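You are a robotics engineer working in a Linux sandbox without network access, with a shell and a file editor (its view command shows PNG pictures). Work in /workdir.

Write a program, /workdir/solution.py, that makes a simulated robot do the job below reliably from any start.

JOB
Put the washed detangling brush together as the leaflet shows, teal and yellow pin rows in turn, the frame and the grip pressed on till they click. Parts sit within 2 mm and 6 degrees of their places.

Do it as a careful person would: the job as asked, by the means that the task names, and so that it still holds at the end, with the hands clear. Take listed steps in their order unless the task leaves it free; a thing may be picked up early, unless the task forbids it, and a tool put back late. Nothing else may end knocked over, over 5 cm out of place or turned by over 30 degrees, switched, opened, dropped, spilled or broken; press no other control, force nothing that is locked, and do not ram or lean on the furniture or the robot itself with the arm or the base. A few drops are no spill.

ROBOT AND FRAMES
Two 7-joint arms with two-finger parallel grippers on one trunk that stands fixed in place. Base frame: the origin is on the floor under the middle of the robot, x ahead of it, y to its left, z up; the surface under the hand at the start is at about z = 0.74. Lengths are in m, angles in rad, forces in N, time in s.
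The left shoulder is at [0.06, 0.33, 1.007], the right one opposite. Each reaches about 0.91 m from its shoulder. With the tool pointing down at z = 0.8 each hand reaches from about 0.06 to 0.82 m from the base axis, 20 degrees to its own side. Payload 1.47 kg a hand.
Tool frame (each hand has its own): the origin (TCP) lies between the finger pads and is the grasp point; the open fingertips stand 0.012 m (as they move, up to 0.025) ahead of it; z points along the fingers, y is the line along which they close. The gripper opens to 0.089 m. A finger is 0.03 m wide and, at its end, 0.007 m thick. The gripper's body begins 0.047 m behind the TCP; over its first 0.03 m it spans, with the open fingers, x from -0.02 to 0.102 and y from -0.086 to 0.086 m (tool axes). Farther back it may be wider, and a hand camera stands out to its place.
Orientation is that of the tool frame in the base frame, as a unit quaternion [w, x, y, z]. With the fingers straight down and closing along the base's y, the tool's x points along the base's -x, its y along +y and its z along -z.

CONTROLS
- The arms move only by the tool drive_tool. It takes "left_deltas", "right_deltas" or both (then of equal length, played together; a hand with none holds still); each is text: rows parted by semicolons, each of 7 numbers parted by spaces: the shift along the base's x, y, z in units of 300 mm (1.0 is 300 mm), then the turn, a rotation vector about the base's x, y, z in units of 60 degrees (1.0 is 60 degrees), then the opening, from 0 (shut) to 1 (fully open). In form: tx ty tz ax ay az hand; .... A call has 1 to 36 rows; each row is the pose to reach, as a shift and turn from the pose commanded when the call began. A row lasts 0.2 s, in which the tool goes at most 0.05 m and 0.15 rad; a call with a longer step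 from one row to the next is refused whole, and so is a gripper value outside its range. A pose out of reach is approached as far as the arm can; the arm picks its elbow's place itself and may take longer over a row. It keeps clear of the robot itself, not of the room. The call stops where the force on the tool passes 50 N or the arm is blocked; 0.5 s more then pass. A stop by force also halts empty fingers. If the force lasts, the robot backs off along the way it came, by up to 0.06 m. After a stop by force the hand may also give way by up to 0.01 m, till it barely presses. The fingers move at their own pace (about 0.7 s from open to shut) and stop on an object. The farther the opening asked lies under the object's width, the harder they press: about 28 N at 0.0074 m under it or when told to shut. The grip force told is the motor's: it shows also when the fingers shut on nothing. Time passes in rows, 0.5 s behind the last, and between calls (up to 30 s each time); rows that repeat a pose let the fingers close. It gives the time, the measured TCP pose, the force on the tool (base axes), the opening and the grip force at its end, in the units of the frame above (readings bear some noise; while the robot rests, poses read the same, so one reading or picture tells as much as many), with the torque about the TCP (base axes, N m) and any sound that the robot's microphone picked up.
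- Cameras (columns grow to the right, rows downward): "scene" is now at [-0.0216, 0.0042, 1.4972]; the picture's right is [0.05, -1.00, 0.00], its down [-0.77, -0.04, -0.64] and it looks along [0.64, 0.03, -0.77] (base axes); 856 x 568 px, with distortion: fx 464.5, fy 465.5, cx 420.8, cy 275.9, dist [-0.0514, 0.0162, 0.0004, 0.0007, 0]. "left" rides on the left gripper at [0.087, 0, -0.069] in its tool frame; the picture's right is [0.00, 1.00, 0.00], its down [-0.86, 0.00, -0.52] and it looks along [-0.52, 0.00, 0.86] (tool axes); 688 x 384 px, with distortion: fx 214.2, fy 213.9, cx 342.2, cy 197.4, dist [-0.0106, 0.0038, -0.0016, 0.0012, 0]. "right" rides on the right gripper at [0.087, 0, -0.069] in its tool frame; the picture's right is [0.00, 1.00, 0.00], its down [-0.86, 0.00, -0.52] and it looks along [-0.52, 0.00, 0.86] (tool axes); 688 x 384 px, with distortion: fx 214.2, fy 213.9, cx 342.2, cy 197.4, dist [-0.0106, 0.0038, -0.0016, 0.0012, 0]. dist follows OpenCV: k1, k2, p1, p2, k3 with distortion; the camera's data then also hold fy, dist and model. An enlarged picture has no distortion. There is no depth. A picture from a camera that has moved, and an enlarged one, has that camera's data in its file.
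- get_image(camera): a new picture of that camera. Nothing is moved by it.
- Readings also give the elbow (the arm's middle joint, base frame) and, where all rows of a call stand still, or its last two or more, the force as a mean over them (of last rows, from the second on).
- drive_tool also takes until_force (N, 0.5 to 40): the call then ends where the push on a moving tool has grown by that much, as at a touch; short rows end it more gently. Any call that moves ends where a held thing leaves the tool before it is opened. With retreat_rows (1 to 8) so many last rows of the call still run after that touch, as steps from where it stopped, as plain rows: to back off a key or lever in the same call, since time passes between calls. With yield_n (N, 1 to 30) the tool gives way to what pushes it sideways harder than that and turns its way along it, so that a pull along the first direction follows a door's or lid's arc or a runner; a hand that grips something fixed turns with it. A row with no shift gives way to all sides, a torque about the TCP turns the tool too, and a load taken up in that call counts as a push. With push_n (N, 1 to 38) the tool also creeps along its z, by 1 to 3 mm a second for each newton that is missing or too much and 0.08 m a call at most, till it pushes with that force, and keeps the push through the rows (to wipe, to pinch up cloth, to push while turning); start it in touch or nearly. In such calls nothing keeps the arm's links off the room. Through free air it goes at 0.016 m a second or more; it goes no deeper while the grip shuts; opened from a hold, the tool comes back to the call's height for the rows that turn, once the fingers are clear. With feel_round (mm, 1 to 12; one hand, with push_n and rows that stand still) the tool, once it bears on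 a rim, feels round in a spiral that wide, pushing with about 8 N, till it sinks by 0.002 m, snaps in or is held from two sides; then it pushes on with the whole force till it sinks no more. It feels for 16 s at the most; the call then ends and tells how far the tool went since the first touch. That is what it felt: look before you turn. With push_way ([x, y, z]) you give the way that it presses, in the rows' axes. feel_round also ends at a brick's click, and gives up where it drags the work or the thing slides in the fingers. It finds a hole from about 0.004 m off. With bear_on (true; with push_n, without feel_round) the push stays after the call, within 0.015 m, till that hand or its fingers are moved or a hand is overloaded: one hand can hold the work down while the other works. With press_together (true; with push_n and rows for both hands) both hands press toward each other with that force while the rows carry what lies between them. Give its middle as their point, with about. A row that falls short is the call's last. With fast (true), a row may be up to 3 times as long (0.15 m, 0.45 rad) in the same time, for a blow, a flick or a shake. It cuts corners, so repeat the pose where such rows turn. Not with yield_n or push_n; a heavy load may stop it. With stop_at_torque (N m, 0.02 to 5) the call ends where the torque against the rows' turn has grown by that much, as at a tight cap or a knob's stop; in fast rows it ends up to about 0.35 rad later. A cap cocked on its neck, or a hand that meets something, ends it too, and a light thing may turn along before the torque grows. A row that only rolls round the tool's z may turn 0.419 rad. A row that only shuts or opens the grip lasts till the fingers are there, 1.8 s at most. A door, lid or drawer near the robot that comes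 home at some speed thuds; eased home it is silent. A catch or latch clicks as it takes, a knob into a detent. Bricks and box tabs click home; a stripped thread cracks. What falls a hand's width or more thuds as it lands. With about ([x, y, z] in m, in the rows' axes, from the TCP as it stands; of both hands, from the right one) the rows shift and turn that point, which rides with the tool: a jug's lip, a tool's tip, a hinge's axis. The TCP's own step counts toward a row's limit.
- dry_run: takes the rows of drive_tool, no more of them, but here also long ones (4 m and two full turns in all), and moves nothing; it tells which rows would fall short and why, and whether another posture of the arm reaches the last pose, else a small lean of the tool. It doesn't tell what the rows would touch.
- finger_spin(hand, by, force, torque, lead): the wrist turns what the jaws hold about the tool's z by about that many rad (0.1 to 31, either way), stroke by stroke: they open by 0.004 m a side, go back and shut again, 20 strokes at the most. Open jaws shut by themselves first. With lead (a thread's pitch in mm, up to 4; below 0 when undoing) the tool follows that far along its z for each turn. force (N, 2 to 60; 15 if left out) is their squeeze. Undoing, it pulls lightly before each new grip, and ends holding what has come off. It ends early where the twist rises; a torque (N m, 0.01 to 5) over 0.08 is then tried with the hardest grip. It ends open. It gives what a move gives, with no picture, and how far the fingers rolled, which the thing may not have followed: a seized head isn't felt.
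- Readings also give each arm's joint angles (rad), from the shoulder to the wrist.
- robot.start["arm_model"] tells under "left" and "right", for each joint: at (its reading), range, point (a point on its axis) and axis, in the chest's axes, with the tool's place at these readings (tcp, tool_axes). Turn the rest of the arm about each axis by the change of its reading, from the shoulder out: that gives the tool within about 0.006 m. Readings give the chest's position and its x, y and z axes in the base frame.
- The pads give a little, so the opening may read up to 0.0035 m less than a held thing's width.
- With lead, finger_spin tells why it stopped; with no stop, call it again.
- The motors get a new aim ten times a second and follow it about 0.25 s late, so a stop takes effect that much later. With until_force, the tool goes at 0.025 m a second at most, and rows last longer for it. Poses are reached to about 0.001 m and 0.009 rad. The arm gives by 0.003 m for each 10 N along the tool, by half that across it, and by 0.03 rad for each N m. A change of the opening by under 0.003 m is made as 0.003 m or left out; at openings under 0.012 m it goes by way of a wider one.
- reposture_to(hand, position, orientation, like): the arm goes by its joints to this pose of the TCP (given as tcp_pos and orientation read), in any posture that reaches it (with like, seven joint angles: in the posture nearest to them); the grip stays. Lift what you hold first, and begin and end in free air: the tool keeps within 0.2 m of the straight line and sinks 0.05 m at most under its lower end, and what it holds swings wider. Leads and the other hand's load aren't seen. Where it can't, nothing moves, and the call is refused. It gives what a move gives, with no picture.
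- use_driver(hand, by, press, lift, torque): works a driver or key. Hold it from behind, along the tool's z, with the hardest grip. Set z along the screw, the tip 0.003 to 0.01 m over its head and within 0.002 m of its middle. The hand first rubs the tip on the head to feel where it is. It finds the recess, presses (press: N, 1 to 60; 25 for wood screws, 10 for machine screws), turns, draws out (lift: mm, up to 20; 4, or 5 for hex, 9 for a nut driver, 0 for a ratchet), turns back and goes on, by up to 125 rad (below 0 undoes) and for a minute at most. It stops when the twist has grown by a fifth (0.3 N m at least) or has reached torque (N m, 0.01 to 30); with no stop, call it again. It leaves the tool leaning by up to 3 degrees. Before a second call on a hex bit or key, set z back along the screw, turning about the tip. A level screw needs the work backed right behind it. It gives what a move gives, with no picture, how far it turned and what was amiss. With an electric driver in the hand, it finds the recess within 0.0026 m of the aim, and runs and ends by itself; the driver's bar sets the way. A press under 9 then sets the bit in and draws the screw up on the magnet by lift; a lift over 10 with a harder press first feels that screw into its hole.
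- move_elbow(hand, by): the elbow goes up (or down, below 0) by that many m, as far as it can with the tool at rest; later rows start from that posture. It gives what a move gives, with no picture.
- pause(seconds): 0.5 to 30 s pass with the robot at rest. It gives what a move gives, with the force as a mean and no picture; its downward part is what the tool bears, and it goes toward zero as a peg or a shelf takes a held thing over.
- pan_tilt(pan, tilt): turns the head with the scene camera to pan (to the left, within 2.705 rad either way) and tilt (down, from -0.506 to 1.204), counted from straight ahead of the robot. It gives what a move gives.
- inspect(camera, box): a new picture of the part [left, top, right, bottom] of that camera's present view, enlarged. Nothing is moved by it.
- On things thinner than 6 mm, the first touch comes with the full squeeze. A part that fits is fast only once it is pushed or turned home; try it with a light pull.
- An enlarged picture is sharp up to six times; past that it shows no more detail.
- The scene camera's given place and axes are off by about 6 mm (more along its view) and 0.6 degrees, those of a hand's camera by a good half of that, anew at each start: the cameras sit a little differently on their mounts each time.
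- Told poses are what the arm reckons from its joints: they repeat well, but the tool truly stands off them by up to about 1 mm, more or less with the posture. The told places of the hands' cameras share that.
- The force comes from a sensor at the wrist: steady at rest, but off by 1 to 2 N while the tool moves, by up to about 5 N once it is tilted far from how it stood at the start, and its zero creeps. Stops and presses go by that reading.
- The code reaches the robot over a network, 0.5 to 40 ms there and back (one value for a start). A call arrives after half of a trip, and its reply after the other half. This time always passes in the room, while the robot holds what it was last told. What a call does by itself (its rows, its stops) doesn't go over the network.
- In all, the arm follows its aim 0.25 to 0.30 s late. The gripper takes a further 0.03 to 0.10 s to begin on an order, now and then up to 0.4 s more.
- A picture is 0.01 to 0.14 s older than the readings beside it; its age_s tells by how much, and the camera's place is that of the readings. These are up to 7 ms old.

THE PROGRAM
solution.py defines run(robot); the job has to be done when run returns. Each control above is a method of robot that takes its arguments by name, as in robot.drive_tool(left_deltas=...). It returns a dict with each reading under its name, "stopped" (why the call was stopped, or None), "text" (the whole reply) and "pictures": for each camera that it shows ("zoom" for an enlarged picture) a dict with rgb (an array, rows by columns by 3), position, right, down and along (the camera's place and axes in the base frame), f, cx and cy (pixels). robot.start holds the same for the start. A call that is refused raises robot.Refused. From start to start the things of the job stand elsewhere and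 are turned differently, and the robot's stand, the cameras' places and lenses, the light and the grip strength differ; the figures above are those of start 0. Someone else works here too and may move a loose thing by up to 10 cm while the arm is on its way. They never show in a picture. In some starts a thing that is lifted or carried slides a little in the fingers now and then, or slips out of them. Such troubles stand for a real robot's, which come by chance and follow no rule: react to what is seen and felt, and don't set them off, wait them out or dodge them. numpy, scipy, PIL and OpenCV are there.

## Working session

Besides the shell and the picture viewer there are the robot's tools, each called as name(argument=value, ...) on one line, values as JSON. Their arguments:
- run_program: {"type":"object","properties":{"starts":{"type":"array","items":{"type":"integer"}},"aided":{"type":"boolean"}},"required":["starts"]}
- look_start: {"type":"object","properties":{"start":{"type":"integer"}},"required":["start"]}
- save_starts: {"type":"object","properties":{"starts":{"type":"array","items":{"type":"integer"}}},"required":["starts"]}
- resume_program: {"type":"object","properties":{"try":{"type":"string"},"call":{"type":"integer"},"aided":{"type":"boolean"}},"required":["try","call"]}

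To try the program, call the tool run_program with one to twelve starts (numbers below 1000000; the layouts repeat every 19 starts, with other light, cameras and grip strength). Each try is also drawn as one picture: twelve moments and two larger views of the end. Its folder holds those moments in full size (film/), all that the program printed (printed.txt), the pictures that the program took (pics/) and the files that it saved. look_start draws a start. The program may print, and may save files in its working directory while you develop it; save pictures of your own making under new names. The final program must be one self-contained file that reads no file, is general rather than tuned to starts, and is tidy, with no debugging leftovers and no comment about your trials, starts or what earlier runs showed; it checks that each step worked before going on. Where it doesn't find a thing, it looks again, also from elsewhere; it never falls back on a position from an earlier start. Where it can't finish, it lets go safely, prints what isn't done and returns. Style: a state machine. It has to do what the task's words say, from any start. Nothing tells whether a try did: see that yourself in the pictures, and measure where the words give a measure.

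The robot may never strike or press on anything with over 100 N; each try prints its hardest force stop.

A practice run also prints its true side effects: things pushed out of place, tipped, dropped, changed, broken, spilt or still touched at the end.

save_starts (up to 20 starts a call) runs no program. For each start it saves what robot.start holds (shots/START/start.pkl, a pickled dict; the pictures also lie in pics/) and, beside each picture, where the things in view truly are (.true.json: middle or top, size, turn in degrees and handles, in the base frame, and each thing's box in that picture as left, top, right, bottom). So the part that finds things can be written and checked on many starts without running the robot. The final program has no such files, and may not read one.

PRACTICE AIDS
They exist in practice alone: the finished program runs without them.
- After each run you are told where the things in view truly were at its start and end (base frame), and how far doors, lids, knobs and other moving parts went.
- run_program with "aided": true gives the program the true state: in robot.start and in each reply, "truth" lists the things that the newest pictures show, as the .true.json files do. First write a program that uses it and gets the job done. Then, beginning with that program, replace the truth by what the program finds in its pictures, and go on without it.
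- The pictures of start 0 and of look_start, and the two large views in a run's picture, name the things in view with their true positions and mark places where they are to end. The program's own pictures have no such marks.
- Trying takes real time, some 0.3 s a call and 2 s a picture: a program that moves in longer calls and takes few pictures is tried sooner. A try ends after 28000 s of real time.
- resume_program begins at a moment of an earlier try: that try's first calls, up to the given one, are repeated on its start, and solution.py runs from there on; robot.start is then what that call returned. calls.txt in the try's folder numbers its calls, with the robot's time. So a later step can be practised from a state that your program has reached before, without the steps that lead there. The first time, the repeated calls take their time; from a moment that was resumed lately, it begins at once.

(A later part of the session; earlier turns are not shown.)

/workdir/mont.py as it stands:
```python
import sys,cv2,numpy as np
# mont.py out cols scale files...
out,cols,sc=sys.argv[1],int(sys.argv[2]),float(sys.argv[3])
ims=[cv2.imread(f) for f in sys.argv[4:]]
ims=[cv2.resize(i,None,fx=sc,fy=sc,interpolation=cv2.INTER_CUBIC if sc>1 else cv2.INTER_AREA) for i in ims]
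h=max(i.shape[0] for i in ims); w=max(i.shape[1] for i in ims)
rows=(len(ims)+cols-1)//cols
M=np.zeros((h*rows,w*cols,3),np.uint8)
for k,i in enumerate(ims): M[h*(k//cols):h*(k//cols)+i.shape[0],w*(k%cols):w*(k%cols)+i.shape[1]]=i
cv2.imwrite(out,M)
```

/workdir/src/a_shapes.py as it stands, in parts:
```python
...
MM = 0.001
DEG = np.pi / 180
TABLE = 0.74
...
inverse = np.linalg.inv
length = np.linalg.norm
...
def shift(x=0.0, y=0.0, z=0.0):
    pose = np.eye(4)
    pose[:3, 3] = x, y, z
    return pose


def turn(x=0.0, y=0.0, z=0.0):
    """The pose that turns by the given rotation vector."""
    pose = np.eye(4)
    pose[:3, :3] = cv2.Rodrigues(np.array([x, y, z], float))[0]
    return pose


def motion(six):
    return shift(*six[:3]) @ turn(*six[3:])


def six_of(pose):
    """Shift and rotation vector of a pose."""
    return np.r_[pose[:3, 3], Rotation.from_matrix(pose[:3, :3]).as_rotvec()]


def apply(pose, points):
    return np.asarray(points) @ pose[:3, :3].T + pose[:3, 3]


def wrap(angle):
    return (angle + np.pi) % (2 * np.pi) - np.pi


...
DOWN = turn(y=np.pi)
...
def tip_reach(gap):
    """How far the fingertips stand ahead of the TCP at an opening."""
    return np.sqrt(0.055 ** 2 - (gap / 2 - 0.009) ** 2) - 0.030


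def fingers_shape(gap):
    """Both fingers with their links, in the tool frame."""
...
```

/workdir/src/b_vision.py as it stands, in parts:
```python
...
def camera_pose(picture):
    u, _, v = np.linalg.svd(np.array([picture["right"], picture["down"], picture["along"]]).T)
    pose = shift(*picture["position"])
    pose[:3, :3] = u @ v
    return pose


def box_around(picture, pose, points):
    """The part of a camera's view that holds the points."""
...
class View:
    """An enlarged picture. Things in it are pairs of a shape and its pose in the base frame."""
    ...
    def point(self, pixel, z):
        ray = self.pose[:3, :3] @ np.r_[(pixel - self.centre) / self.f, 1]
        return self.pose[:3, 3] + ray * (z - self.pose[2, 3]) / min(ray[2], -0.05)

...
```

```bash
cd /workdir && cat ex1.py lay.py && python3 lay.py | head -80; ls start0/pics; ls runs/004_start12 runs/004_start12/pics
```

```text
def run(robot):
    import json,sys
    log=open('log.txt','w'); so=sys.stdout; sys.stdout=log
    L=Arm(robot,'left'); Rr=Arm(robot,'right')
    L.brief(); Rr.brief()
    L.go([0.25,0.62,1.08],Rz(1.57)@DOWN); Rr.go([0.25,-0.55,1.08],Rz(-1.57)@DOWN); L.brief(); Rr.brief()
    robot.pan_tilt(pan=0.2,tilt=0.88)
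    d=robot.inspect(camera='scene',box=[80,60,776,520]); save('survey',d['pictures']['zoom'],d['truth']); tr=d['truth']
    TT=lambda n:[t for t in tr if t['name']==n]
    print(robot.dry_run(left_deltas='1.2 -1 -0.5 0 0 0 1; 2.2 -1 -0.8 0 0 0 1; 1 -1 -0.8 0 0 -1.5 1; 1 -1 -0.8 0 0 -2.5 1'))
    def look(A,name,t,yaw):
        c=np.array(t['centre']); S=np.array([0.06,0.33*A.sg]); r=c[:2]-S; az=np.arctan2(r[1],r[0]); far=np.linalg.norm(r)
        p=np.r_[S+r/far*min(far-0.02,0.64),0.88]
        A.go(p,Rz(az+yaw)@DOWN); A.brief()
        A.zoom([c+[a,b,0] for a in(-.1,.1) for b in (-.1,.1)],name)
    for name,key in [('pad','slotted pad'),('grip','handle grip'),('frame','grey frame'),('back','brush back')]:
        if TT(key): look(L,name,TT(key)[0],0.5)
    b=TT('brush back')[0]['centre']; px=[b[0]-0.2,b[1]-0.05]
    L.go(px+[0.79],Rz(1.57)@DOWN,o=0); L.go(px+[0.770]); L.brief(); L.go(L.p-[0,0,0.012],step=0.001,until_force=5); L.brief(); L.read(robot.pause(seconds=0.5)); L.brief(); L.go(px+[0.9])
    L.go([0.25,0.62,1.08],Rz(1.57)@DOWN,o=1)
    look(Rr,'long',TT('long pin row')[1],-0.5); look(Rr,'short',TT('short pin row')[1],-0.5)
    Rr.go(px+[0.82],DOWN,o=0); Rr.go(px+[0.770]); Rr.brief(); Rr.go(Rr.p-[0,0,0.012],step=0.001,until_force=5); Rr.brief(); Rr.read(robot.pause(seconds=0.5)); Rr.brief(); Rr.go(px+[0.9])
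    log.close(); sys.stdout=so
import json,pickle
for s in range(19):
    T={}
    d=pickle.load(open(f'shots/{s}/start.pkl','rb'))
    print('==',s,d['left_tcp_pos'],d['right_tcp_pos'],d['head pan, tilt'],d['chest position'],d['pictures']['scene']['position'])
    best=max((json.load(open(f'shots/{s}/pics/000_{c}.true.json'))['things'] for c in ['scene','left','right']),key=len)
    for t in best: print('   ',t['name'],t['centre'],t['size'],t['yaw'],t['tilt'],t['foot_top_z'])
== 0 [0.4321, 0.1669, 1.0285] [0.3827, -0.2608, 1.0848] [0.052, 0.878] [0.0001, 0.0001, 1.0069] [-0.0216  0.0042  1.4972]
    brush back [0.582, 0.053, 0.748] [0.219, 0.06, 0.015] -141.0 0 [0.74, 0.755]
    slotted pad [0.479, 0.253, 0.753] [0.098, 0.048, 0.011] 159.0 0 [0.748, 0.759]
    long pin row [0.524, -0.135, 0.763] [0.005, 0.042, 0.031] -91.0 0 [0.748, 0.779]
    short pin row [0.624, -0.137, 0.76] [0.005, 0.042, 0.024] -91.0 0 [0.748, 0.772]
    long pin row [0.523, -0.19, 0.763] [0.005, 0.042, 0.031] -91.0 0 [0.748, 0.779]
    short pin row [0.623, -0.192, 0.76] [0.005, 0.042, 0.024] -91.0 0 [0.748, 0.772]
    long pin row [0.522, -0.245, 0.763] [0.005, 0.042, 0.031] -91.0 0 [0.748, 0.779]
    short pin row [0.621, -0.247, 0.76] [0.005, 0.042, 0.024] -91.0 0 [0.748, 0.772]
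    long pin row [0.52, -0.3, 0.763] [0.005, 0.042, 0.031] -91.0 0 [0.748, 0.779]
    grey frame [0.585, 0.314, 0.759] [0.112, 0.06, 0.009] -82.0 0 [0.755, 0.764]
    handle grip [0.729, 0.314, 0.755] [0.069, 0.013, 0.016] -164.0 90 [0.748, 0.761]
    parts board [0.57, 0.342, 0.747] [0.27, 0.31, 0.015] -82.0 0 [0.74, 0.755]
    parts board [0.612, -0.227, 0.747] [0.27, 0.31, 0.015] -91.0 0 [0.74, 0.755]
== 1 [0.4326, 0.1649, 1.0424] [0.4233, -0.1871, 1.0042] [0.192, 0.902] [0.0002, 0.0001, 1.0071] [-0.0245  0.0151  1.4952]
    brush back [0.595, 0.172, 0.748] [0.219, 0.06, 0.015] 164.0 0 [0.74, 0.755]
    slotted pad [0.402, 0.268, 0.75] [0.098, 0.048, 0.011] -95.0 9 [0.74, 0.76]
    long pin row [0.494, -0.114, 0.763] [0.005, 0.042, 0.031] -93.0 0 [0.748, 0.779]
    short pin row [0.594, -0.12, 0.76] [0.005, 0.042, 0.024] -93.0 0 [0.748, 0.772]
    long pin row [0.491, -0.169, 0.763] [0.005, 0.042, 0.031] -93.0 0 [0.748, 0.779]
    short pin row [0.591, -0.175, 0.76] [0.005, 0.042, 0.024] -93.0 0 [0.748, 0.772]
    long pin row [0.488, -0.224, 0.763] [0.005, 0.042, 0.031] -93.0 0 [0.748, 0.779]
    short pin row [0.588, -0.23, 0.76] [0.005, 0.042, 0.024] -93.0 0 [0.748, 0.772]
    long pin row [0.485, -0.279, 0.763] [0.005, 0.042, 0.031] -93.0 0 [0.748, 0.779]
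    grey frame [0.586, 0.376, 0.759] [0.112, 0.06, 0.009] -89.0 0 [0.755, 0.764]
    handle grip [0.714, 0.379, 0.755] [0.069, 0.013, 0.016] 31.0 90 [0.748, 0.761]
    parts board [0.579, -0.209, 0.747] [0.27, 0.31, 0.015] -93.0 0 [0.74, 0.755]
    parts board [0.576, 0.406, 0.747] [0.27, 0.31, 0.015] -89.0 0 [0.74, 0.755]
== 2 [0.4309, 0.1691, 1.0625] [0.4366, -0.154, 0.9917] [0.169, 0.798] [-0.0, 0.0001, 1.007] [-0.0183  0.0143  1.5039]
    brush back [0.558, 0.183, 0.748] [0.219, 0.06, 0.015] -159.0 0 [0.74, 0.755]
    slotted pad [0.453, 0.478, 0.753] [0.098, 0.048, 0.011] 178.0 0 [0.748, 0.759]
    long pin row [0.517, -0.043, 0.763] [0.005, 0.042, 0.031] -100.0 0 [0.748, 0.779]
    short pin row [0.615, -0.06, 0.76] [0.005, 0.042, 0.024] -100.0 0 [0.748, 0.772]
    long pin row [0.507, -0.097, 0.763] [0.005, 0.042, 0.031] -100.0 0 [0.748, 0.779]
    short pin row [0.606, -0.114, 0.76] [0.005, 0.042, 0.024] -100.0 0 [0.748, 0.772]
    long pin row [0.498, -0.151, 0.763] [0.005, 0.042, 0.031] -100.0 0 [0.748, 0.779]
    short pin row [0.597, -0.168, 0.76] [0.005, 0.042, 0.024] -100.0 0 [0.748, 0.772]
    long pin row [0.489, -0.206, 0.763] [0.005, 0.042, 0.031] -100.0 0 [0.748, 0.779]
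    grey frame [0.593, 0.403, 0.759] [0.112, 0.06, 0.009] -92.0 0 [0.755, 0.764]
    handle grip [0.732, 0.39, 0.755] [0.069, 0.013, 0.016] 116.0 90 [0.748, 0.761]
    parts board [0.59, -0.147, 0.747] [0.27, 0.31, 0.015] -100.0 0 [0.74, 0.755]
    parts board [0.584, 0.434, 0.747] [0.27, 0.31, 0.015] -92.0 0 [0.74, 0.755]
== 3 [0.4253, 0.1822, 1.057] [0.4193, -0.1953, 1.0794] [0.197, 0.866] [0.0002, 0.0001, 1.0072] [-0.0224  0.016   1.4981]
    brush back [0.646, 0.066, 0.748] [0.219, 0.06, 0.015] -62.0 0 [0.74, 0.755]
    slotted pad [0.512, 0.388, 0.753] [0.098, 0.048, 0.011] 45.0 0 [0.748, 0.759]
    long pin row [0.57, -0.119, 0.763] [0.005, 0.042, 0.031] -88.0 0 [0.748, 0.779]
    short pin row [0.669, -0.116, 0.76] [0.005, 0.042, 0.024] -88.0 0 [0.748, 0.772]
    long pin row [0.571, -0.174, 0.763] [0.005, 0.042, 0.031] -88.0 0 [0.748, 0.779]
    short pin row [0.671, -0.171, 0.76] [0.005, 0.042, 0.024] -88.0 0 [0.748, 0.772]
    long pin row [0.573, -0.229, 0.763] [0.005, 0.042, 0.031] -88.0 0 [0.748, 0.779]
    short pin row [0.673, -0.226, 0.76] [0.005, 0.042, 0.024] -88.0 0 [0.748, 0.772]
    long pin row [0.575, -0.284, 0.763] [0.005, 0.042, 0.031] -88.0 0 [0.748, 0.779]
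    grey frame [0.652, 0.315, 0.759] [0.112, 0.06, 0.009] -88.0 0 [0.755, 0.764]
    handle grip [0.727, 0.347, 0.755] [0.069, 0.013, 0.016] -33.0 90 [0.748, 0.761]
    parts board [0.641, 0.345, 0.747] [0.27, 0.31, 0.015] -88.0 0 [0.74, 0.755]
    parts board [0.662, -0.206, 0.747] [0.27, 0.31, 0.015] -88.0 0 [0.74, 0.755]
== 4 [0.3733, 0.1175, 1.0744] [0.5706, -0.2468, 1.0006] [0.098, 0.909] [-0.0001, 0.0001, 1.0069] [-0.0238  0.0076  1.4947]
    brush back [0.539, 0.06, 0.748] [0.219, 0.06, 0.015] -136.0 0 [0.74, 0.755]
    slotted pad [0.494, 0.428, 0.753] [0.098, 0.048, 0.011] 124.0 0 [0.748, 0.759]
    long pin row [0.503, -0.123, 0.763] [0.005, 0.042, 0.031] -89.0 0 [0.748, 0.779]
    short pin row [0.603, -0.122, 0.76] [0.005, 0.042, 0.024] -89.0 0 [0.748, 0.772]
    long pin row [0.504, -0.178, 0.763] [0.005, 0.042, 0.031] -89.0 0 [0.748, 0.779]
    short pin row [0.604, -0.177, 0.76] [0.005, 0.042, 0.024] -89.0 0 [0.748, 0.772]
    long pin row [0.504, -0.233, 0.763] [0.005, 0.042, 0.031] -89.0 0 [0.748, 0.779]
    short pin row [0.604, -0.232, 0.76] [0.005, 0.042, 0.024] -89.0 0 [0.748, 0.772]
    long pin row [0.505, -0.288, 0.763] [0.005, 0.042, 0.031] -89.0 0 [0.748, 0.779]
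    grey frame [0.575, 0.315, 0.759] [0.112, 0.06, 0.009] -106.0 0 [0.755, 0.764]
    handle grip [0.683, 0.379, 0.755] [0.069, 0.013, 0.016] 138.0 90 [0.748, 0.761]
    parts board [0.594, -0.212, 0.747] [0.27, 0.31, 0.015] -89.0 0 [0.74, 0.755]
    parts board [0.574, 0.347, 0.747] [0.27, 0.31, 0.015] -106.0 0 [0.74, 0.755]
== 5 [0.4618, 0.2654, 1.0389] [0.4193, -0.1953, 1.0405] [0.148, 0.834] [-0.0001, 0.0001, 1.007] [-0.02    0.0122  1.5007]
    brush back [0.641, 0.156, 0.748] [0.219, 0.06, 0.015] -74.0 0 [0.74, 0.755]
    slotted pad [0.557, 0.509, 0.753] [0.098, 0.048, 0.011] -103.0 0 [0.748, 0.759]
    long pin row [0.573, -0.047, 0.763] [0.005, 0.042, 0.031] -88.0 0 [0.748, 0.779]
    short pin row [0.673, -0.044, 0.76] [0.005, 0.042, 0.024] -88.0 0 [0.748, 0.772]
    long pin row [0.575, -0.102, 0.763] [0.005, 0.042, 0.031] -88.0 0 [0.748, 0.779]
    short pin row [0.675, -0.099, 0.76] [0.005, 0.042, 0.024] -88.0 0 [0.748, 0.772]
    long pin row [0.576, -0.157, 0.763] [0.005, 0.042, 0.031] -88.0 0 [0.748, 0.779]
    short pin row [0.676, -0.154, 0.76] [0.005, 0.042, 0.024] -88.0 0 [0.748, 0.772]
    long pin row [0.578, -0.212, 0.763] [0.005, 0.042, 0.031] -88.0 0 [0.748, 0.779]
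000_left.json
000_left.png
000_right.json
000_right.png
000_scene.json
000_scene.png
runs/004_start12:
back.pkl
back.png
calls.txt
film
film.png
frame.pkl
frame.png
grip.pkl
grip.png
log.txt
long.pkl
long.png
pad.pkl
pad.png
pics
printed.txt
short.pkl
short.png
solution.py
survey.pkl
survey.png

runs/004_start12/pics:
000_left.json
000_left.png
000_right.json
000_right.png
000_scene.json
000_scene.png
006_zoom.json
006_zoom.png
010_zoom.json
010_zoom.png
012_zoom.json
012_zoom.png
014_zoom.json
014_zoom.png
016_zoom.json
016_zoom.png
027_zoom.json
027_zoom.png
029_zoom.json
029_zoom.pngTraceback (most recent call last):
  File "/workdir/lay.py", line 7, in <module>
    for t in best: print('   ',t['name'],t['centre'],t['size'],t['yaw'],t['tilt'],t['foot_top_z'])
                   ~~~~~^^^^^^^^^^^^^^^^^^^^^^^^^^^^^^^^^^^^^^^^^^^^^^^^^^^^^^^^^^^^^^^^^^^^^^^^^^
BrokenPipeError: [Errno 32] Broken pipe
```

View /workdir/start0/pics/000_scene.png

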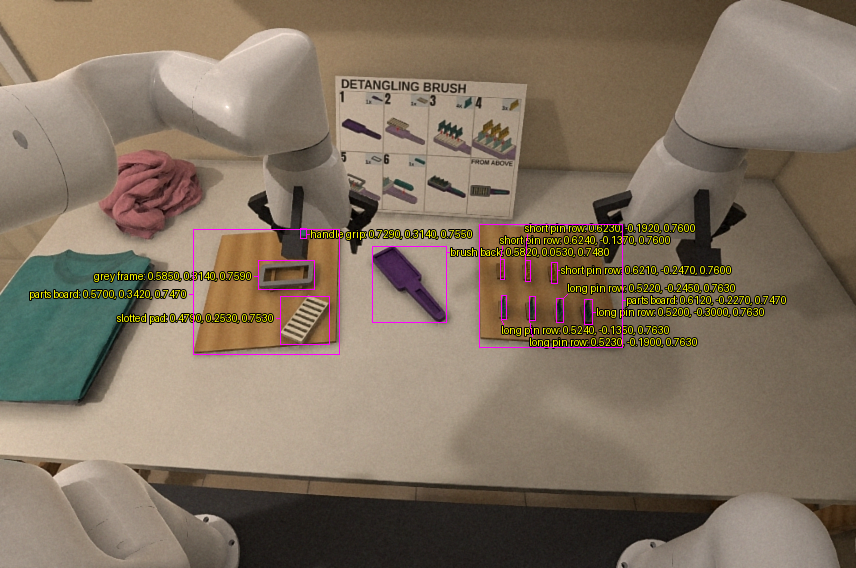

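```bash
cd /workdir && cat > src/c_hand.py <<'EOF'


# ---------------------------------------------------------------- hands

OPEN = 0.089
TRAVEL = TABLE + 0.11
REACH = 0.70
FINGER_WIDTH = 0.03
BODY = np.array([(-0.02, 0.086, -0.047), (-0.02, -0.086, -0.047), (0.02, 0.086, -0.047), (0.02, -0.086, -0.047),
                 (0.105, 0.035, -0.047), (0.105, -0.035, -0.047), (0.11, 0.035, -0.09), (0.11, -0.035, -0.09),
                 (-0.045, 0.045, -0.15), (-0.045, -0.045, -0.15)])


class Trouble(Exception):
    """A move or a look did not go as it should."""


def tool_yaw(pose):
    """A tool's turn about the vertical; at 0 its camera is on the robot's side."""
    _, _, z, w = Rotation.from_matrix((pose @ DOWN)[:3, :3]).as_quat()
    return 2 * np.arctan2(z, w)


def raised(pose, by):
    return shift(z=by) @ pose


class Hand:
    """One arm with its gripper and its camera."""

    def __init__(self, robot, side):
        self.robot, self.side = robot, side
        self.sign = 1 if side == "left" else -1
        self.shoulder = np.array([0.06, 0.33 * self.sign, 1.007])
        self.home = shift(0.25, 0.6 * self.sign, 1.08) @ turn(z=self.sign * np.pi / 2) @ DOWN
        self.read(robot.start)
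        self.opening = OPEN
        self.lens = robot.get_image(camera=side)["pictures"][side]
        self.mount = inverse(self.pose) @ camera_pose(self.lens)
        self.correction = np.eye(4)

    def read(self, reply):
        w, x, y, z = reply[self.side + "_orientation"]
        self.pose = shift(*reply[self.side + "_tcp_pos"])
        self.pose[:3, :3] = Rotation.from_quat([x, y, z, w]).as_matrix()
        self.force = np.array(reply[self.side + "_force"])
        self.gap = reply[self.side + "_finger_gap"]
        self.roll = reply[self.side + "_joint angles"][6]
        self.reply = reply

    def wrist(self, pose):
        """Where the wrist is, seen from the shoulder."""
        return apply(pose, (0, 0, -0.247)) - self.shoulder

    def bearing(self, pose):
        x, y, _ = self.wrist(pose)
        return np.arctan2(y, x)

    def twist(self, pose):
        """About how far a pose turns the last joint from the middle of its range."""
        return wrap(tool_yaw(pose) - self.bearing(pose) - np.pi)

    def strain(self, pose):
        """Grows from 0 as a pose nears the end of the arm's reach or of the last joint's range."""
        return max(0.0, length(self.wrist(pose)) - REACH) / 0.005 + max(0.0, abs(self.twist(pose)) - 2.3) ** 2 / 0.1

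    def path(self, target, step):
        """Poses from here to the target, turning the way round that the last joint allows."""
        start = self.pose
        yaw = wrap(tool_yaw(target) - tool_yaw(start))
        if abs(yaw) > 0.5:
            now = self.sign * self.roll + wrap(self.twist(start) - self.sign * self.roll)
            wanted = self.twist(target) - now + self.bearing(target) - self.bearing(start)
            yaw = wanted + wrap(yaw - wanted)
        way, rest = target[:3, 3] - start[:3, 3], six_of(inverse(turn(z=yaw) @ start) @ target)[3:]
        count = int(max(length(way) / step, (abs(yaw) + length(rest)) / 0.14)) + 1
        return [shift(*start[:3, 3] + way * k) @ turn(z=yaw * k) @ shift(*-start[:3, 3]) @ start @ turn(*rest * k)
                for k in np.arange(1, count + 1) / count]

    def drive(self, poses, **options):
        """Plays the poses; tells why they were stopped, if they were."""
        start = self.pose
        while poses:
            rows = []
            for pose in poses[:36]:
                rotation = six_of(pose @ inverse(start))[3:]
                if rows and length(rotation) > 2.9:
                    break
                rows.append([*(pose - start)[:3, 3] / 0.3, *rotation / (60 * DEG), self.opening / OPEN])
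            text = ";".join(" ".join("%.6f" % value for value in row) for row in rows)
            self.read(self.robot.drive_tool(**{self.side + "_deltas": text}, **options))
            if self.reply["stopped"]:
                return self.reply["stopped"]
            start, poses = poses[len(rows) - 1], poses[len(rows):]
        return None

    def error(self, target):
        """The distance to a target, with each degree counted as 0.7 mm."""
        six = six_of(inverse(self.pose) @ target)
        return length(six[:3]) + 0.04 * length(six[3:])

    def move(self, target, step=0.04, within=0.01):
        for _ in range(4):
            stop = self.drive(self.path(target, step))
            if stop:
                raise Trouble(stop)
            if self.error(target) < within:
                return
        if self.error(target) > within + 2 * MM:
            raise Trouble("the %s hand does not get there" % self.side)

    def travel(self, target, within=0.01):
        """Goes to the target by a way that passes above everything on the table."""
        here, there = self.pose[2, 3], target[2, 3]
        if length((target - self.pose)[:2, 3]) > 0.025 or abs(wrap(tool_yaw(target) - tool_yaw(self.pose))) > 0.35:
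            if here < TRAVEL - 0.01:
                self.move(raised(self.pose, TRAVEL - here), 0.02)
            if there < TRAVEL:
                self.move(raised(target, TRAVEL - there))
        self.move(target, 0.04 if there > TRAVEL else 0.02, within)

    def park(self):
        if self.error(self.home) > 0.02:
            self.travel(self.home)

    def feel(self, target, force, step=1.5 * MM):
        """Goes to the target until it meets something with that force; tells whether it did."""
        return bool(self.drive(self.path(target, step), until_force=force))

    def set_opening(self, opening):
        if opening != self.opening:
            self.opening = opening
            self.drive([self.pose])

    def viewing(self, point, distance):
        """A pose from which the camera looks at the point."""
        away = np.arctan2(*(point - self.shoulder)[1::-1])
        poses = []
        for pitch in (0, 12, 24, 36):
            for yaw in (180, 130, 230, 80, 280, 45, 315):
                tool = turn(z=away) @ turn(y=-pitch * DEG) @ turn(z=yaw * DEG) @ DOWN
                poses.append(shift(*point - apply(tool @ self.mount, (0, 0, distance))) @ tool)
        return poses

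    def look(self, points):
        """An enlarged view of the points."""
        box = box_around(self.lens, self.pose @ self.mount @ self.correction, points)
        picture = self.robot.inspect(camera=self.side, box=box)["pictures"]["zoom"]
        return View(picture, self.correction, [(fingers_shape(self.gap), self.pose)])
EOF
cat > ex2.py <<'EOF'
def run(robot):
    import sys,pickle
    np.set_printoptions(precision=2,suppress=True,linewidth=200)
    log=open('log.txt','w'); so=sys.stdout; sys.stdout=log
    L,R=Hand(robot,'left'),Hand(robot,'right')
    def err(h,T): 
        return np.r_[(h.pose-T)[:3,3]*1e3,six_of(h.pose@inverse(T))[3:]/DEG]
    def extra(d): return [l for l in d['text'].split('\n') if not l.startswith(('left_','right_','chest','head','t:','left joints','right joints'))]
    try:
        L.park(); R.park()
        for h,yaw in ((L,90),(R,180)):
            T=shift(0.38,0.0,0.83)@turn(z=yaw*DEG)@DOWN
            h.travel(T); print(h.side,'arrive',err(h,T),h.roll,h.twist(T))
            for i in range(4):
                h.drive(h.path(T,0.01)); print('  corr',err(h,T))
            for d in [(0.3,0,0),(0,0.3,0),(-0.5,-0.5,0),(0,0,-10),(0,0,-10),(0,0,20),(1,1,0)]:
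                T=shift(*np.array(d)*MM)@T; h.drive(h.path(T,0.002)); e=err(h,T); h.drive(h.path(T,0.002)); print('  ',d,e,err(h,T))
            for o in (0.0,0.008,0.02,0.0,0.044,OPEN):
                t=h.reply['t']; h.set_opening(o); print('  open',o,h.gap,'%.1f'%(h.reply['t']-t),err(h,T))
            h.park()
        P=shift(0.42,0.03,0.84)
        for gap,dz in ((0.069,0.008),(0.042,0.015)):
            G=P@turn(x=-45*DEG)@turn(z=-90*DEG)@DOWN@shift(0,0,-tip_reach(gap)+0.005)
            L.set_opening(gap); L.travel(G,within=0.001); print('giver',err(L,G),L.reply['left_joint angles'],L.reply['left_elbow'])
            K=P@turn(x=45*DEG)@turn(z=180*DEG)@DOWN@shift(0,0,-tip_reach(0.013)-dz+0.008)
            R.set_opening(0.028); R.travel(K@shift(z=-0.08)); print('taker',err(R,K),R.reply['right_joint angles'])
            v=R.look(apply(P,[(a,b,c) for a in (-.06,.06) for b in (-.06,.06) for c in (-.03,.03)]))
            R.move(K@shift(z=-0.035)); v=R.look(apply(P,[(a,b,c) for a in (-.06,.06) for b in (-.06,.06) for c in (-.03,.03)]))
            print(R.feel(K,8),err(R,K),extra(R.reply),R.force)
            robot.inspect(camera='scene',box=[330,280,630,480])
            R.set_opening(0.013); L.set_opening(OPEN if gap>0.05 else 0.052); print(extra(L.reply))
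            print(R.drive(R.path(K@shift(z=-0.06),0.01)),extra(R.reply))
            R.park()
        L.park()
    except Exception as e:
        import traceback; traceback.print_exc(file=log); print(extra(L.reply),extra(R.reply))
    log.close(); sys.stdout=so
EOF
cat src/a_shapes.py src/b_vision.py src/c_hand.py ex2.py > solution.py; python3 -c "import solution"
```

```text
(no output)
```

run_program(starts=[0])

```text
start 0: the program ran to its end; ended at 133 s after 91 calls; force stops 0; side effects: none; picture: runs/005_start0/film.png
truly, at the start (base frame, m): brush back middle [0.582, 0.053, 0.748], turned -141.0 degrees; slotted pad middle [0.479, 0.253, 0.753], turned 159.0 degrees; long pin row middle [0.524, -0.135, 0.763], turned -91.0 degrees; short pin row middle [0.624, -0.137, 0.76], turned -91.0 degrees; long pin row middle [0.523, -0.19, 0.763], turned -91.0 degrees; short pin row middle [0.623, -0.192, 0.76], turned -91.0 degrees; long pin row middle [0.522, -0.245, 0.763], turned -91.0 degrees; short pin row middle [0.621, -0.247, 0.76], turned -91.0 degrees; long pin row middle [0.52, -0.3, 0.763], turned -91.0 degrees; grey frame middle [0.585, 0.314, 0.759], turned -82.0 degrees; handle grip middle [0.729, 0.314, 0.755], turned -164.0 degrees; parts board middle [0.57, 0.342, 0.747], turned -82.0 degrees; parts board middle [0.612, -0.227, 0.747], turned -91.0 degrees
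truly, at the end (base frame, m): brush back middle [0.582, 0.053, 0.748], turned -141.0 degrees; slotted pad middle [0.479, 0.253, 0.753], turned 159.0 degrees; long pin row middle [0.524, -0.135, 0.763], turned -91.0 degrees; short pin row middle [0.624, -0.137, 0.76], turned -91.0 degrees; long pin row middle [0.523, -0.19, 0.763], turned -91.0 degrees; short pin row middle [0.623, -0.192, 0.76], turned -91.0 degrees; long pin row middle [0.522, -0.245, 0.763], turned -91.0 degrees; short pin row middle [0.621, -0.247, 0.76], turned -91.0 degrees; long pin row middle [0.52, -0.3, 0.763], turned -91.0 degrees; grey frame middle [0.585, 0.314, 0.759], turned -82.0 degrees; handle grip middle [0.729, 0.314, 0.755], turned -164.0 degrees; folded teal t-shirt middle [0.453, 0.746, 0.769], turned -89.0 degrees; folded grey t-shirt middle [0.47, 0.751, 0.749], turned -91.0 degrees
```

```bash
cd /workdir && cat runs/005_start0/log.txt | cut -c1-420; ls runs/005_start0/pics; python3 mont.py pics/a.png 3 0.7 runs/005_start0/pics/*zoom.png
```

```text
left arrive [ 0.4  -0.5   0.   -0.    0.16  0.  ] -0.691 -0.7700147616168529
  corr [ 0.3  -0.5   0.    0.16 -0.32  0.  ]
  corr [-0.2   0.    0.1  -0.    0.16  0.  ]
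  corr [-0.3  -0.1   0.   -0.    0.16  0.  ]
  corr [ 0.8  -0.    0.    0.08 -0.24  0.  ]
   (0.3, 0, 0) [-0.3  -0.    0.1  -0.41  0.24  0.  ] [-0.6   0.1  -0.1   0.32 -0.32  0.  ]
   (0, 0.3, 0) [ 0.5   0.   -0.1  -0.32  0.16  0.  ] [-0.5  -0.1  -0.1   0.16  0.16  0.16]
   (-0.5, -0.5, 0) [ 0.4   0.1   0.   -0.    0.   -0.16] [ 0.3   0.2  -0.1   0.16  0.   -0.16]
   (0, 0, -10) [-0.5  -0.4  -0.1   0.16  0.   -0.16] [ 0.3   0.   -0.1  -0.32 -0.    0.4 ]
   (0, 0, -10) [ 0.    0.5   0.2   0.08  0.08 -0.16] [ 0.    0.3   0.3   0.16  0.   -0.16]
   (0, 0, 20) [ 0.   -0.5   0.1  -0.32 -0.    0.32] [-0.1  -0.4  -0.3   0.16  0.   -0.16]
   (1, 1, 0) [-0.4   0.   -0.1   0.16  0.   -0.16] [ 0.7   0.1   0.8  -0.32 -0.    0.32]
  open 0.0 0.0 1.3 [ 0.6   1.    0.6  -0.4   0.08  0.4 ]
  open 0.008 0.0082 1.0 [ 0.6   1.    0.6  -0.4   0.08  0.4 ]
  open 0.02 0.0201 0.9 [ 0.6   1.    0.6  -0.4   0.08  0.4 ]
  open 0.0 0.0 1.2 [ 0.6   1.    0.6  -0.4   0.08  0.4 ]
  open 0.044 0.0435 1.1 [ 0.6   1.    0.6  -0.4   0.08  0.4 ]
  open 0.089 0.0887 1.2 [ 0.6   1.    0.6  -0.4   0.08  0.4 ]
right arrive [-0.4   1.1  -0.6   0.11 -0.11  0.11] 0.843 -0.8007815651780437
  corr [ 0.9  -0.   -0.7   0.    0.46 -0.34]
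  corr [-0.3  -0.2   0.6   0.11 -0.11  0.23]
  corr [-0.5  -0.2  -0.3   0.11 -0.11  0.11]
  corr [ 0.7  -0.2   0.6  -0.46 -0.11 -0.34]
   (0.3, 0, 0) [-0.7   0.6  -0.5   0.   -0.11  0.11] [ 0.7  -0.5   0.6   0.11  0.46  0.11]
   (0, 0.3, 0) [-0.1   0.6  -0.5   0.   -0.11  0.11] [-0.2  -0.3  -0.4  -0.   -0.   -0.34]
   (-0.5, -0.5, 0) [-0.2   0.    0.    0.11 -0.11  0.11] [-0.2   0.    0.    0.11 -0.11  0.11]
   (0, 0, -10) [ 0.1  -0.1   0.6   0.11 -0.11  0.11] [ 0.    0.3  -0.7  -0.23  0.23 -0.11]
   (0, 0, -10) [ 0.2   0.    0.3  -0.11  0.11 -0.11] [ 0.2  -0.1   0.5  -0.11  0.11 -0.11]
   (0, 0, 20) [-0.2  -0.5  -0.1   0.34 -0.46 -0.11] [-0.1   0.8   0.1  -0.11  0.11  0.46]
   (1, 1, 0) [-0.1  -0.3  -0.1  -0.11  0.11 -0.11] [-0.2  -0.3  -0.1  -0.11  0.11 -0.11]
  open 0.0 0.0 1.4 [-0.2  -0.3   0.   -0.11  0.11 -0.11]
  open 0.008 0.0082 1.0 [-0.2  -0.2   0.   -0.11  0.11 -0.11]
  open 0.02 0.0201 0.9 [-0.2  -0.3   0.   -0.11  0.11 -0.11]
  open 0.0 0.0 1.0 [-0.2  -0.2   0.   -0.11  0.11 -0.11]
  open 0.044 0.0439 1.1 [-0.2  -0.2   0.   -0.11  0.11 -0.11]
  open 0.089 0.0884 1.2 [-0.2  -0.2   0.   -0.11  0.11 -0.11]
giver [-0.2   0.49  0.39 -0.08  0.09 -0.21] [-0.005, 0.091, 0.469, 2.456, 1.316, 0.677, 0.915] [0.133, 0.3069, 1.295]
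taker [ -0.3  -57.46  55.86  -0.33  -0.04   0.11] [0.874, -0.099, -0.433, 2.464, 1.119, 0.738, -0.422]
False [ 0.   -0.56  0.46  0.28 -0.17 -0.19] [] [ 0.3 -0.6  0.4]
[]
None []
giver [ 0.7   0.09 -0.11 -0.08  0.12  0.3 ] [-0.009, 0.077, 0.466, 2.461, 1.314, 0.682, 0.923] [0.129, 0.307, 1.2961]
taker [  0.7  -57.51  56.21   0.03   0.12   0.3 ] [0.864, -0.113, -0.442, 2.463, 1.094, 0.756, -0.412]
False [-0.4  -0.01 -0.09  0.03 -0.12 -0.3 ] [] [ 0.7 -0.5  0.2]
[]
None []
000_left.json
000_left.png
000_right.json
000_right.png
000_scene.json
000_scene.png
001_left.json
001_left.png
002_right.json
002_right.png
083_zoom.json
083_zoom.png
085_zoom.json
085_zoom.png
088_zoom.json
088_zoom.png
099_zoom.json
099_zoom.png
101_zoom.json
101_zoom.png
104_zoom.json
104_zoom.png
```

View /workdir/pics/a.png

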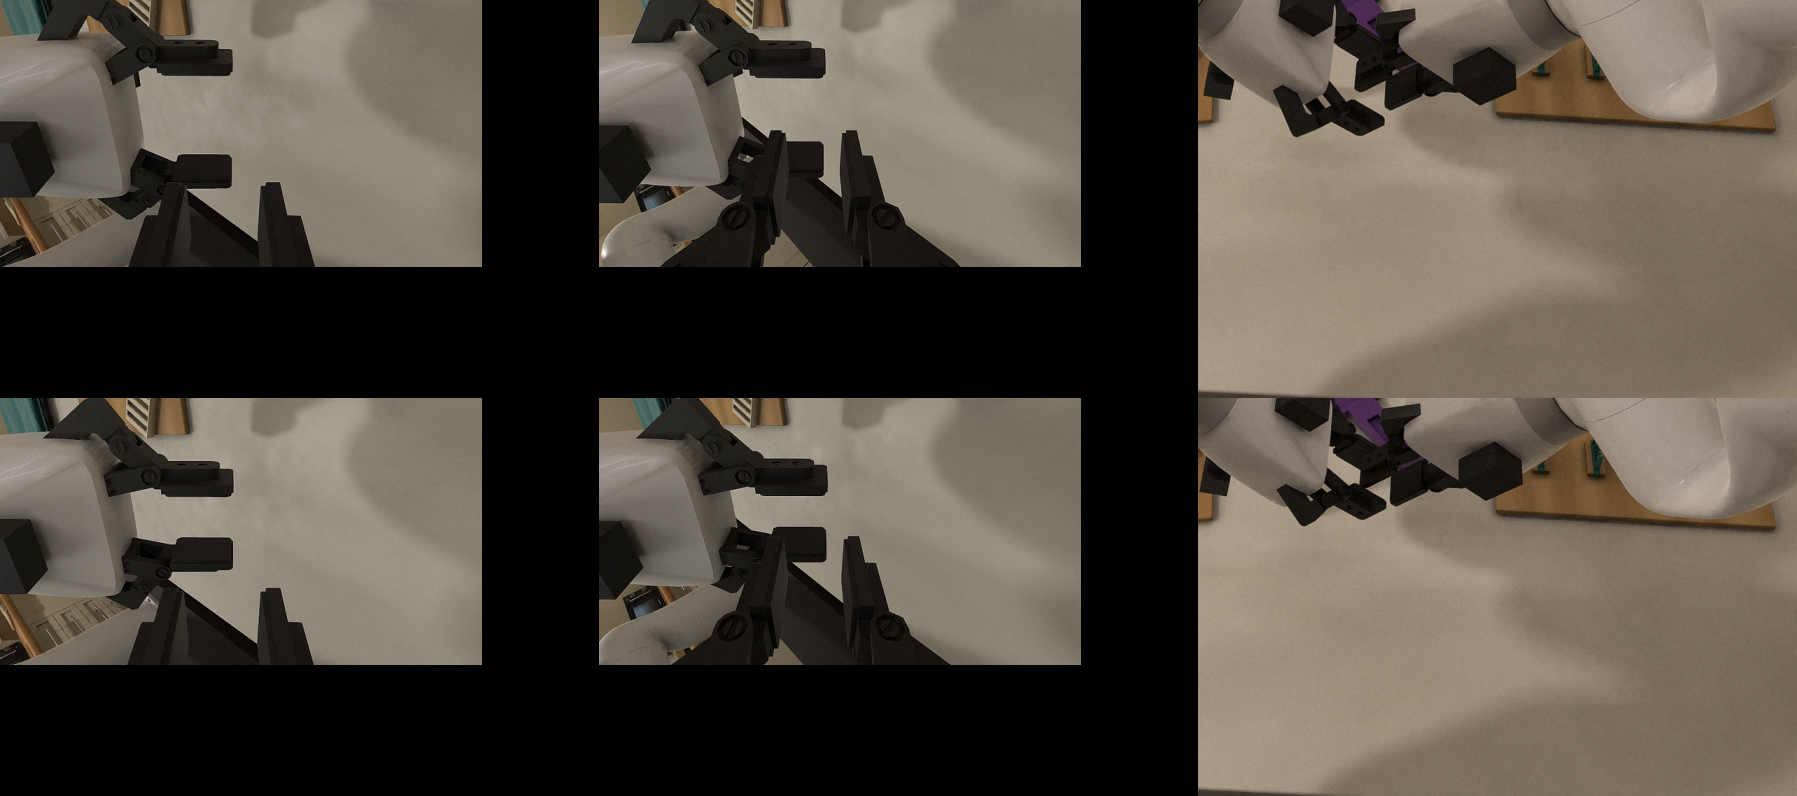

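```bash
cd /workdir
cat > ex2.py <<'EOF'
def run(robot):
    import sys,pickle
    np.set_printoptions(precision=2,suppress=True,linewidth=200)
    log=open('log.txt','w'); so=sys.stdout; sys.stdout=log
    L,R=Hand(robot,'left'),Hand(robot,'right')
    def err(h,T): 
        return np.r_[(h.pose-T)[:3,3]*1e3,six_of(h.pose@inverse(T))[3:]/DEG]
    rng=np.random.default_rng(0)
    try:
        for h,yaw in ((L,90),(R,180)):
            aim=[h.pose.copy()]
            def go(T,step=0.04,hold=0,**kw):
                h.pose=aim[0]; s=h.drive(h.path(T,step)+[T]*hold,**kw); aim[0]=T
                return err(h,T)
            T=shift(0.38,0.0,0.83)@turn(z=yaw*DEG)@DOWN
            go(h.home); go(raised(T,0.05))
            print(h.side,'arrive',go(T))
            h.read(robot.pause(seconds=2)); print('pause',err(h,T)); print('same',go(T))
            for i in range(3):
                go(raised(T,0.02),0.01); print('  from above fast',go(T,0.02))
            for i in range(2):
                go(raised(T,0.02),0.01); print('  from above slow',go(T,0.0015))
            for i in range(2):
                go(raised(T,-0.02),0.01); print('  from below',go(T,0.01))
            for i in range(6):
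                go(T@motion(rng.normal(size=6)*[.005,.005,.005,.03,.03,.03]),0.01); print('  from random',go(T,0.01,hold=2*(i%2)))
            go(raised(T,0.02),0.01); go(T,0.01)
            for i in range(6):
                T=shift(0.0003,0,0)@T; print('  x+0.3',go(T))
            for i in range(6):
                T=shift(0,0.0003,0)@T; print('  y+0.3',go(T))
            for i in range(6):
                T=shift(0,0,-0.002)@T; print('  z-2',go(T))
            go(raised(T,0.1)); go(h.home)
    except Exception as e:
        import traceback; traceback.print_exc(file=log)
    log.close(); sys.stdout=so
EOF
cat src/a_shapes.py src/b_vision.py src/c_hand.py ex2.py > solution.py; python3 -c "import solution"
```

```text
(no output)
```

run_program(starts=[0], aided=true)

```text
start 0: the program ran to its end; ended at 128 s after 108 calls; force stops 0; side effects: none; picture: runs/006_start0/film.png
truly, at the start (base frame, m): brush back middle [0.582, 0.053, 0.748], turned -141.0 degrees; slotted pad middle [0.479, 0.253, 0.753], turned 159.0 degrees; long pin row middle [0.524, -0.135, 0.763], turned -91.0 degrees; short pin row middle [0.624, -0.137, 0.76], turned -91.0 degrees; long pin row middle [0.523, -0.19, 0.763], turned -91.0 degrees; short pin row middle [0.623, -0.192, 0.76], turned -91.0 degrees; long pin row middle [0.522, -0.245, 0.763], turned -91.0 degrees; short pin row middle [0.621, -0.247, 0.76], turned -91.0 degrees; long pin row middle [0.52, -0.3, 0.763], turned -91.0 degrees; grey frame middle [0.585, 0.314, 0.759], turned -82.0 degrees; handle grip middle [0.729, 0.314, 0.755], turned -164.0 degrees; parts board middle [0.57, 0.342, 0.747], turned -82.0 degrees; parts board middle [0.612, -0.227, 0.747], turned -91.0 degrees
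truly, at the end (base frame, m): brush back middle [0.582, 0.053, 0.748], turned -141.0 degrees; slotted pad middle [0.479, 0.253, 0.753], turned 159.0 degrees; long pin row middle [0.524, -0.135, 0.763], turned -91.0 degrees; short pin row middle [0.624, -0.137, 0.76], turned -91.0 degrees; long pin row middle [0.523, -0.19, 0.763], turned -91.0 degrees; short pin row middle [0.623, -0.192, 0.76], turned -91.0 degrees; long pin row middle [0.522, -0.245, 0.763], turned -91.0 degrees; short pin row middle [0.621, -0.247, 0.76], turned -91.0 degrees; long pin row middle [0.52, -0.3, 0.763], turned -91.0 degrees; grey frame middle [0.585, 0.314, 0.759], turned -82.0 degrees; handle grip middle [0.729, 0.314, 0.755], turned -164.0 degrees; folded teal t-shirt middle [0.453, 0.746, 0.769], turned -89.0 degrees; folded grey t-shirt middle [0.47, 0.751, 0.749], turned -91.0 degrees
```

```bash
cd /workdir && cat runs/006_start0/log.txt | cut -c1-420
```

```text
left arrive [ 0.   -0.4   0.    0.16  0.   -0.08]
pause [ 0.   -0.2   0.2  -0.    0.   -0.08]
same [ 0.   -0.2   0.2  -0.    0.   -0.08]
  from above fast [ 0.2   0.    0.2   0.16  0.   -0.08]
  from above fast [ 0.    0.3  -0.6   0.16  0.   -0.08]
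  from above fast [ 0.   -0.1   0.2   0.16  0.   -0.08]
  from above slow [ 0.2   0.1  -0.6   0.16  0.   -0.08]
  from above slow [-0.1  -0.   -0.7   0.16  0.   -0.08]
  from below [ 0.2   0.2   0.1  -0.    0.   -0.08]
  from below [-0.2   0.3   0.7  -0.    0.   -0.08]
  from random [-0.2   0.1  -0.1  -0.    0.   -0.16]
  from random [-0.4   0.1   0.2  -0.08  0.08 -0.08]
  from random [-0.1  -0.3   0.4  -0.08  0.08  0.16]
  from random [ 0.3   0.1   0.4  -0.16  0.    0.  ]
  from random [ 0.    0.5  -0.1  -0.08  0.08  0.  ]
  from random [ 0.1  -0.1  -0.2  -0.08 -0.24 -0.16]
  x+0.3 [-0.1  -0.2  -0.1  -0.08 -0.24 -0.16]
  x+0.3 [-0.4  -0.2  -0.1  -0.08 -0.24 -0.16]
  x+0.3 [ 0.2  -0.   -0.2  -0.08 -0.24 -0.16]
  x+0.3 [-0.2  -0.1  -0.1  -0.08 -0.24 -0.16]
  x+0.3 [-0.5  -0.1  -0.1  -0.08 -0.24 -0.16]
  x+0.3 [ 0.5  -0.2   0.1  -0.08 -0.24 -0.16]
  y+0.3 [ 0.4  -0.6   0.1  -0.08 -0.24 -0.16]
  y+0.3 [ 0.3   0.3  -0.1  -0.16 -0.16 -0.16]
  y+0.3 [ 0.2  -0.1  -0.2  -0.08 -0.24 -0.16]
  y+0.3 [ 0.2  -0.4  -0.2  -0.08 -0.24 -0.16]
  y+0.3 [ 0.2   0.2   0.   -0.16 -0.16 -0.16]
  y+0.3 [ 0.1  -0.1  -0.1  -0.08 -0.24 -0.16]
  z-2 [ 0.1   0.3  -0.3  -0.08 -0.24 -0.16]
  z-2 [ 0.3   0.1  -0.5  -0.08 -0.24 -0.16]
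  z-2 [ 0.6  -0.2   0.4  -0.16 -0.16 -0.16]
  z-2 [ 0.5  -0.3  -0.2  -0.08 -0.24 -0.16]
  z-2 [ 0.4  -0.2   0.3  -0.16 -0.16 -0.16]
  z-2 [ 0.3  -0.2   0.5  -0.08 -0.24 -0.16]
right arrive [ 0.2  -0.2  -0.7   0.   -0.    0.11]
pause [ 0.3  -0.2  -0.5   0.   -0.11  0.11]
same [ 0.3  -0.2  -0.5   0.   -0.11  0.11]
  from above fast [-0.4  -0.3  -0.1  -0.11 -0.11  0.11]
  from above fast [-0.2  -0.1   0.1   0.   -0.11  0.11]
  from above fast [ 0.    0.1   0.5   0.   -0.11  0.11]
  from above slow [ 0.1   0.4  -0.6  -0.11 -0.    0.11]
  from above slow [-0.4   0.1   0.2   0.   -0.11  0.11]
  from below [ 0.1  -0.3   0.6   0.   -0.11  0.11]
  from below [-0.3  -0.1   0.3   0.   -0.11  0.11]
  from random [-0.1   0.1  -0.6  -0.23  0.11  0.  ]
  from random [ 0.1   0.3  -0.2  -0.11 -0.23  0.11]
  from random [-0.1   0.1   0.5  -0.   -0.   -0.23]
  from random [ 0.6   0.1  -0.1  -0.   -0.11 -0.23]
  from random [-0.3   0.2  -0.4  -0.23 -0.   -0.11]
  from random [ 0.2  -0.5   0.3   0.   -0.    0.11]
  x+0.3 [-0.4  -0.1   0.1   0.   -0.    0.11]
  x+0.3 [ 0.3  -0.3   0.    0.   -0.    0.11]
  x+0.3 [-0.1  -0.2   0.    0.   -0.    0.11]
  x+0.3 [-0.4  -0.2   0.    0.   -0.    0.11]
  x+0.3 [ 0.3  -0.1  -0.1   0.   -0.    0.11]
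  x+0.3 [ 0.1  -0.1   0.    0.   -0.    0.11]
  y+0.3 [ 0.1  -0.4   0.    0.   -0.    0.11]
  y+0.3 [ 0.1   0.3  -0.1   0.   -0.    0.11]
  y+0.3 [ 0.1  -0.1  -0.1   0.   -0.    0.11]
  y+0.3 [ 0.1  -0.4  -0.1   0.   -0.    0.11]
  y+0.3 [-0.2   0.6   0.1   0.   -0.    0.11]
  y+0.3 [-0.1   0.2   0.1   0.   -0.    0.11]
  z-2 [-0.2  -0.1  -0.1   0.    0.11  0.11]
  z-2 [ 0.1   0.1  -0.3   0.    0.11  0.11]
  z-2 [ 0.1   0.4  -0.1   0.   -0.    0.11]
  z-2 [ 0.2   0.2  -0.3   0.   -0.    0.11]
  z-2 [ 0.1   0.2  -0.7   0.    0.11  0.11]
  z-2 [-0.2   0.2   0.4   0.    0.11  0.11]
```

```bash
cd /workdir
python3 - <<'EOF'
import re
p='/workdir/src/c_hand.py'; s=open(p).read()
a=s.index('    def path(self'); b=s.index('    def viewing(self')
s=s[:a]+'''    def path(self, target, step):
        """Poses from the last aim to the target, turning the way round that the last joint allows."""
        start = self.aim
        yaw = wrap(tool_yaw(target) - tool_yaw(start))
        if abs(yaw) > 0.5:
            now = self.sign * self.roll + wrap(self.twist(start) - self.sign * self.roll)
            wanted = self.twist(target) - now + self.bearing(target) - self.bearing(start)
            yaw = wanted + wrap(yaw - wanted)
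        way, rest = (target - start)[:3, 3], six_of(inverse(turn(z=yaw) @ start) @ target)[3:]
        count = int(max(length(way) / step, (abs(yaw) + length(rest)) / 0.14)) + 1
        return [shift(*start[:3, 3] + way * k) @ turn(z=yaw * k) @ shift(*-start[:3, 3]) @ start @ turn(*rest * k)
                for k in np.arange(1, count + 1) / count]

    def drive(self, poses, **options):
        """Plays the poses; tells why they were stopped, if they were."""
        while poses:
            rows = []
            for pose in poses[:36]:
                rotation = six_of(pose @ inverse(self.aim))[3:]
                if rows and length(rotation) > 2.9:
                    break
                rows.append([*(pose - self.aim)[:3, 3] / 0.3, *rotation / (60 * DEG), self.opening / OPEN])
            text = ";".join(" ".join("%.6f" % value for value in row) for row in rows)
            self.read(self.robot.drive_tool(**{self.side + "_deltas": text}, **options))
            self.aim, poses = poses[len(rows) - 1], poses[len(rows):]
            if self.reply["stopped"]:
                self.aim = self.pose
                return self.reply["stopped"]
        return None

    def error(self, target):
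        """The distance to a target, with each degree counted as 0.7 mm."""
        six = six_of(inverse(self.pose) @ target)
        return length(six[:3]) + 0.04 * length(six[3:])

    def move(self, target, step=0.04):
        """Goes through free air. What stays off the target shows how far the arm's own aim is from ours."""
        for _ in range(3):
            stop = self.drive(self.path(target, step))
            if stop:
                raise Trouble(stop)
            if self.error(target) < 1.5 * MM:
                self.aim = target @ motion(0.25 * six_of(inverse(target) @ self.pose))
                return
            self.aim = self.pose
        if self.error(target) > 3 * MM:
            raise Trouble("the %s hand does not get there" % self.side)

    def travel(self, target):
        """Goes to the target by a way that passes above everything on the table."""
        here, there = self.aim[2, 3], target[2, 3]
        if length((target - self.aim)[:2, 3]) > 0.025 or abs(wrap(tool_yaw(target) - tool_yaw(self.aim))) > 0.35:
            if here < TRAVEL - 0.01:
                self.move(raised(self.aim, TRAVEL - here), 0.02)
            if there < TRAVEL - 0.01:
                self.move(raised(target, TRAVEL - there))
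        self.move(target, 0.04 if there > TRAVEL - 0.01 else 0.02)

    def park(self):
        if self.error(self.home) > 0.02:
            self.travel(self.home)

    def feel(self, target, force, step=1.5 * MM):
        """Goes to the target until it meets something with that force; tells whether it did."""
        return bool(self.drive(self.path(target, step), until_force=force))

    def set_opening(self, opening):
        if opening != self.opening:
            self.opening = opening
            self.drive([self.aim])

'''+s[b:]
s=s.replace("        self.opening = OPEN\n","        self.aim, self.opening = self.pose, OPEN\n")
open(p,'w').write(s)
EOF
python3 mont.py pics/a.png 3 0.72 runs/004_start{7,8,10,12,15,17}/survey.png
```

```text
(no output)
```

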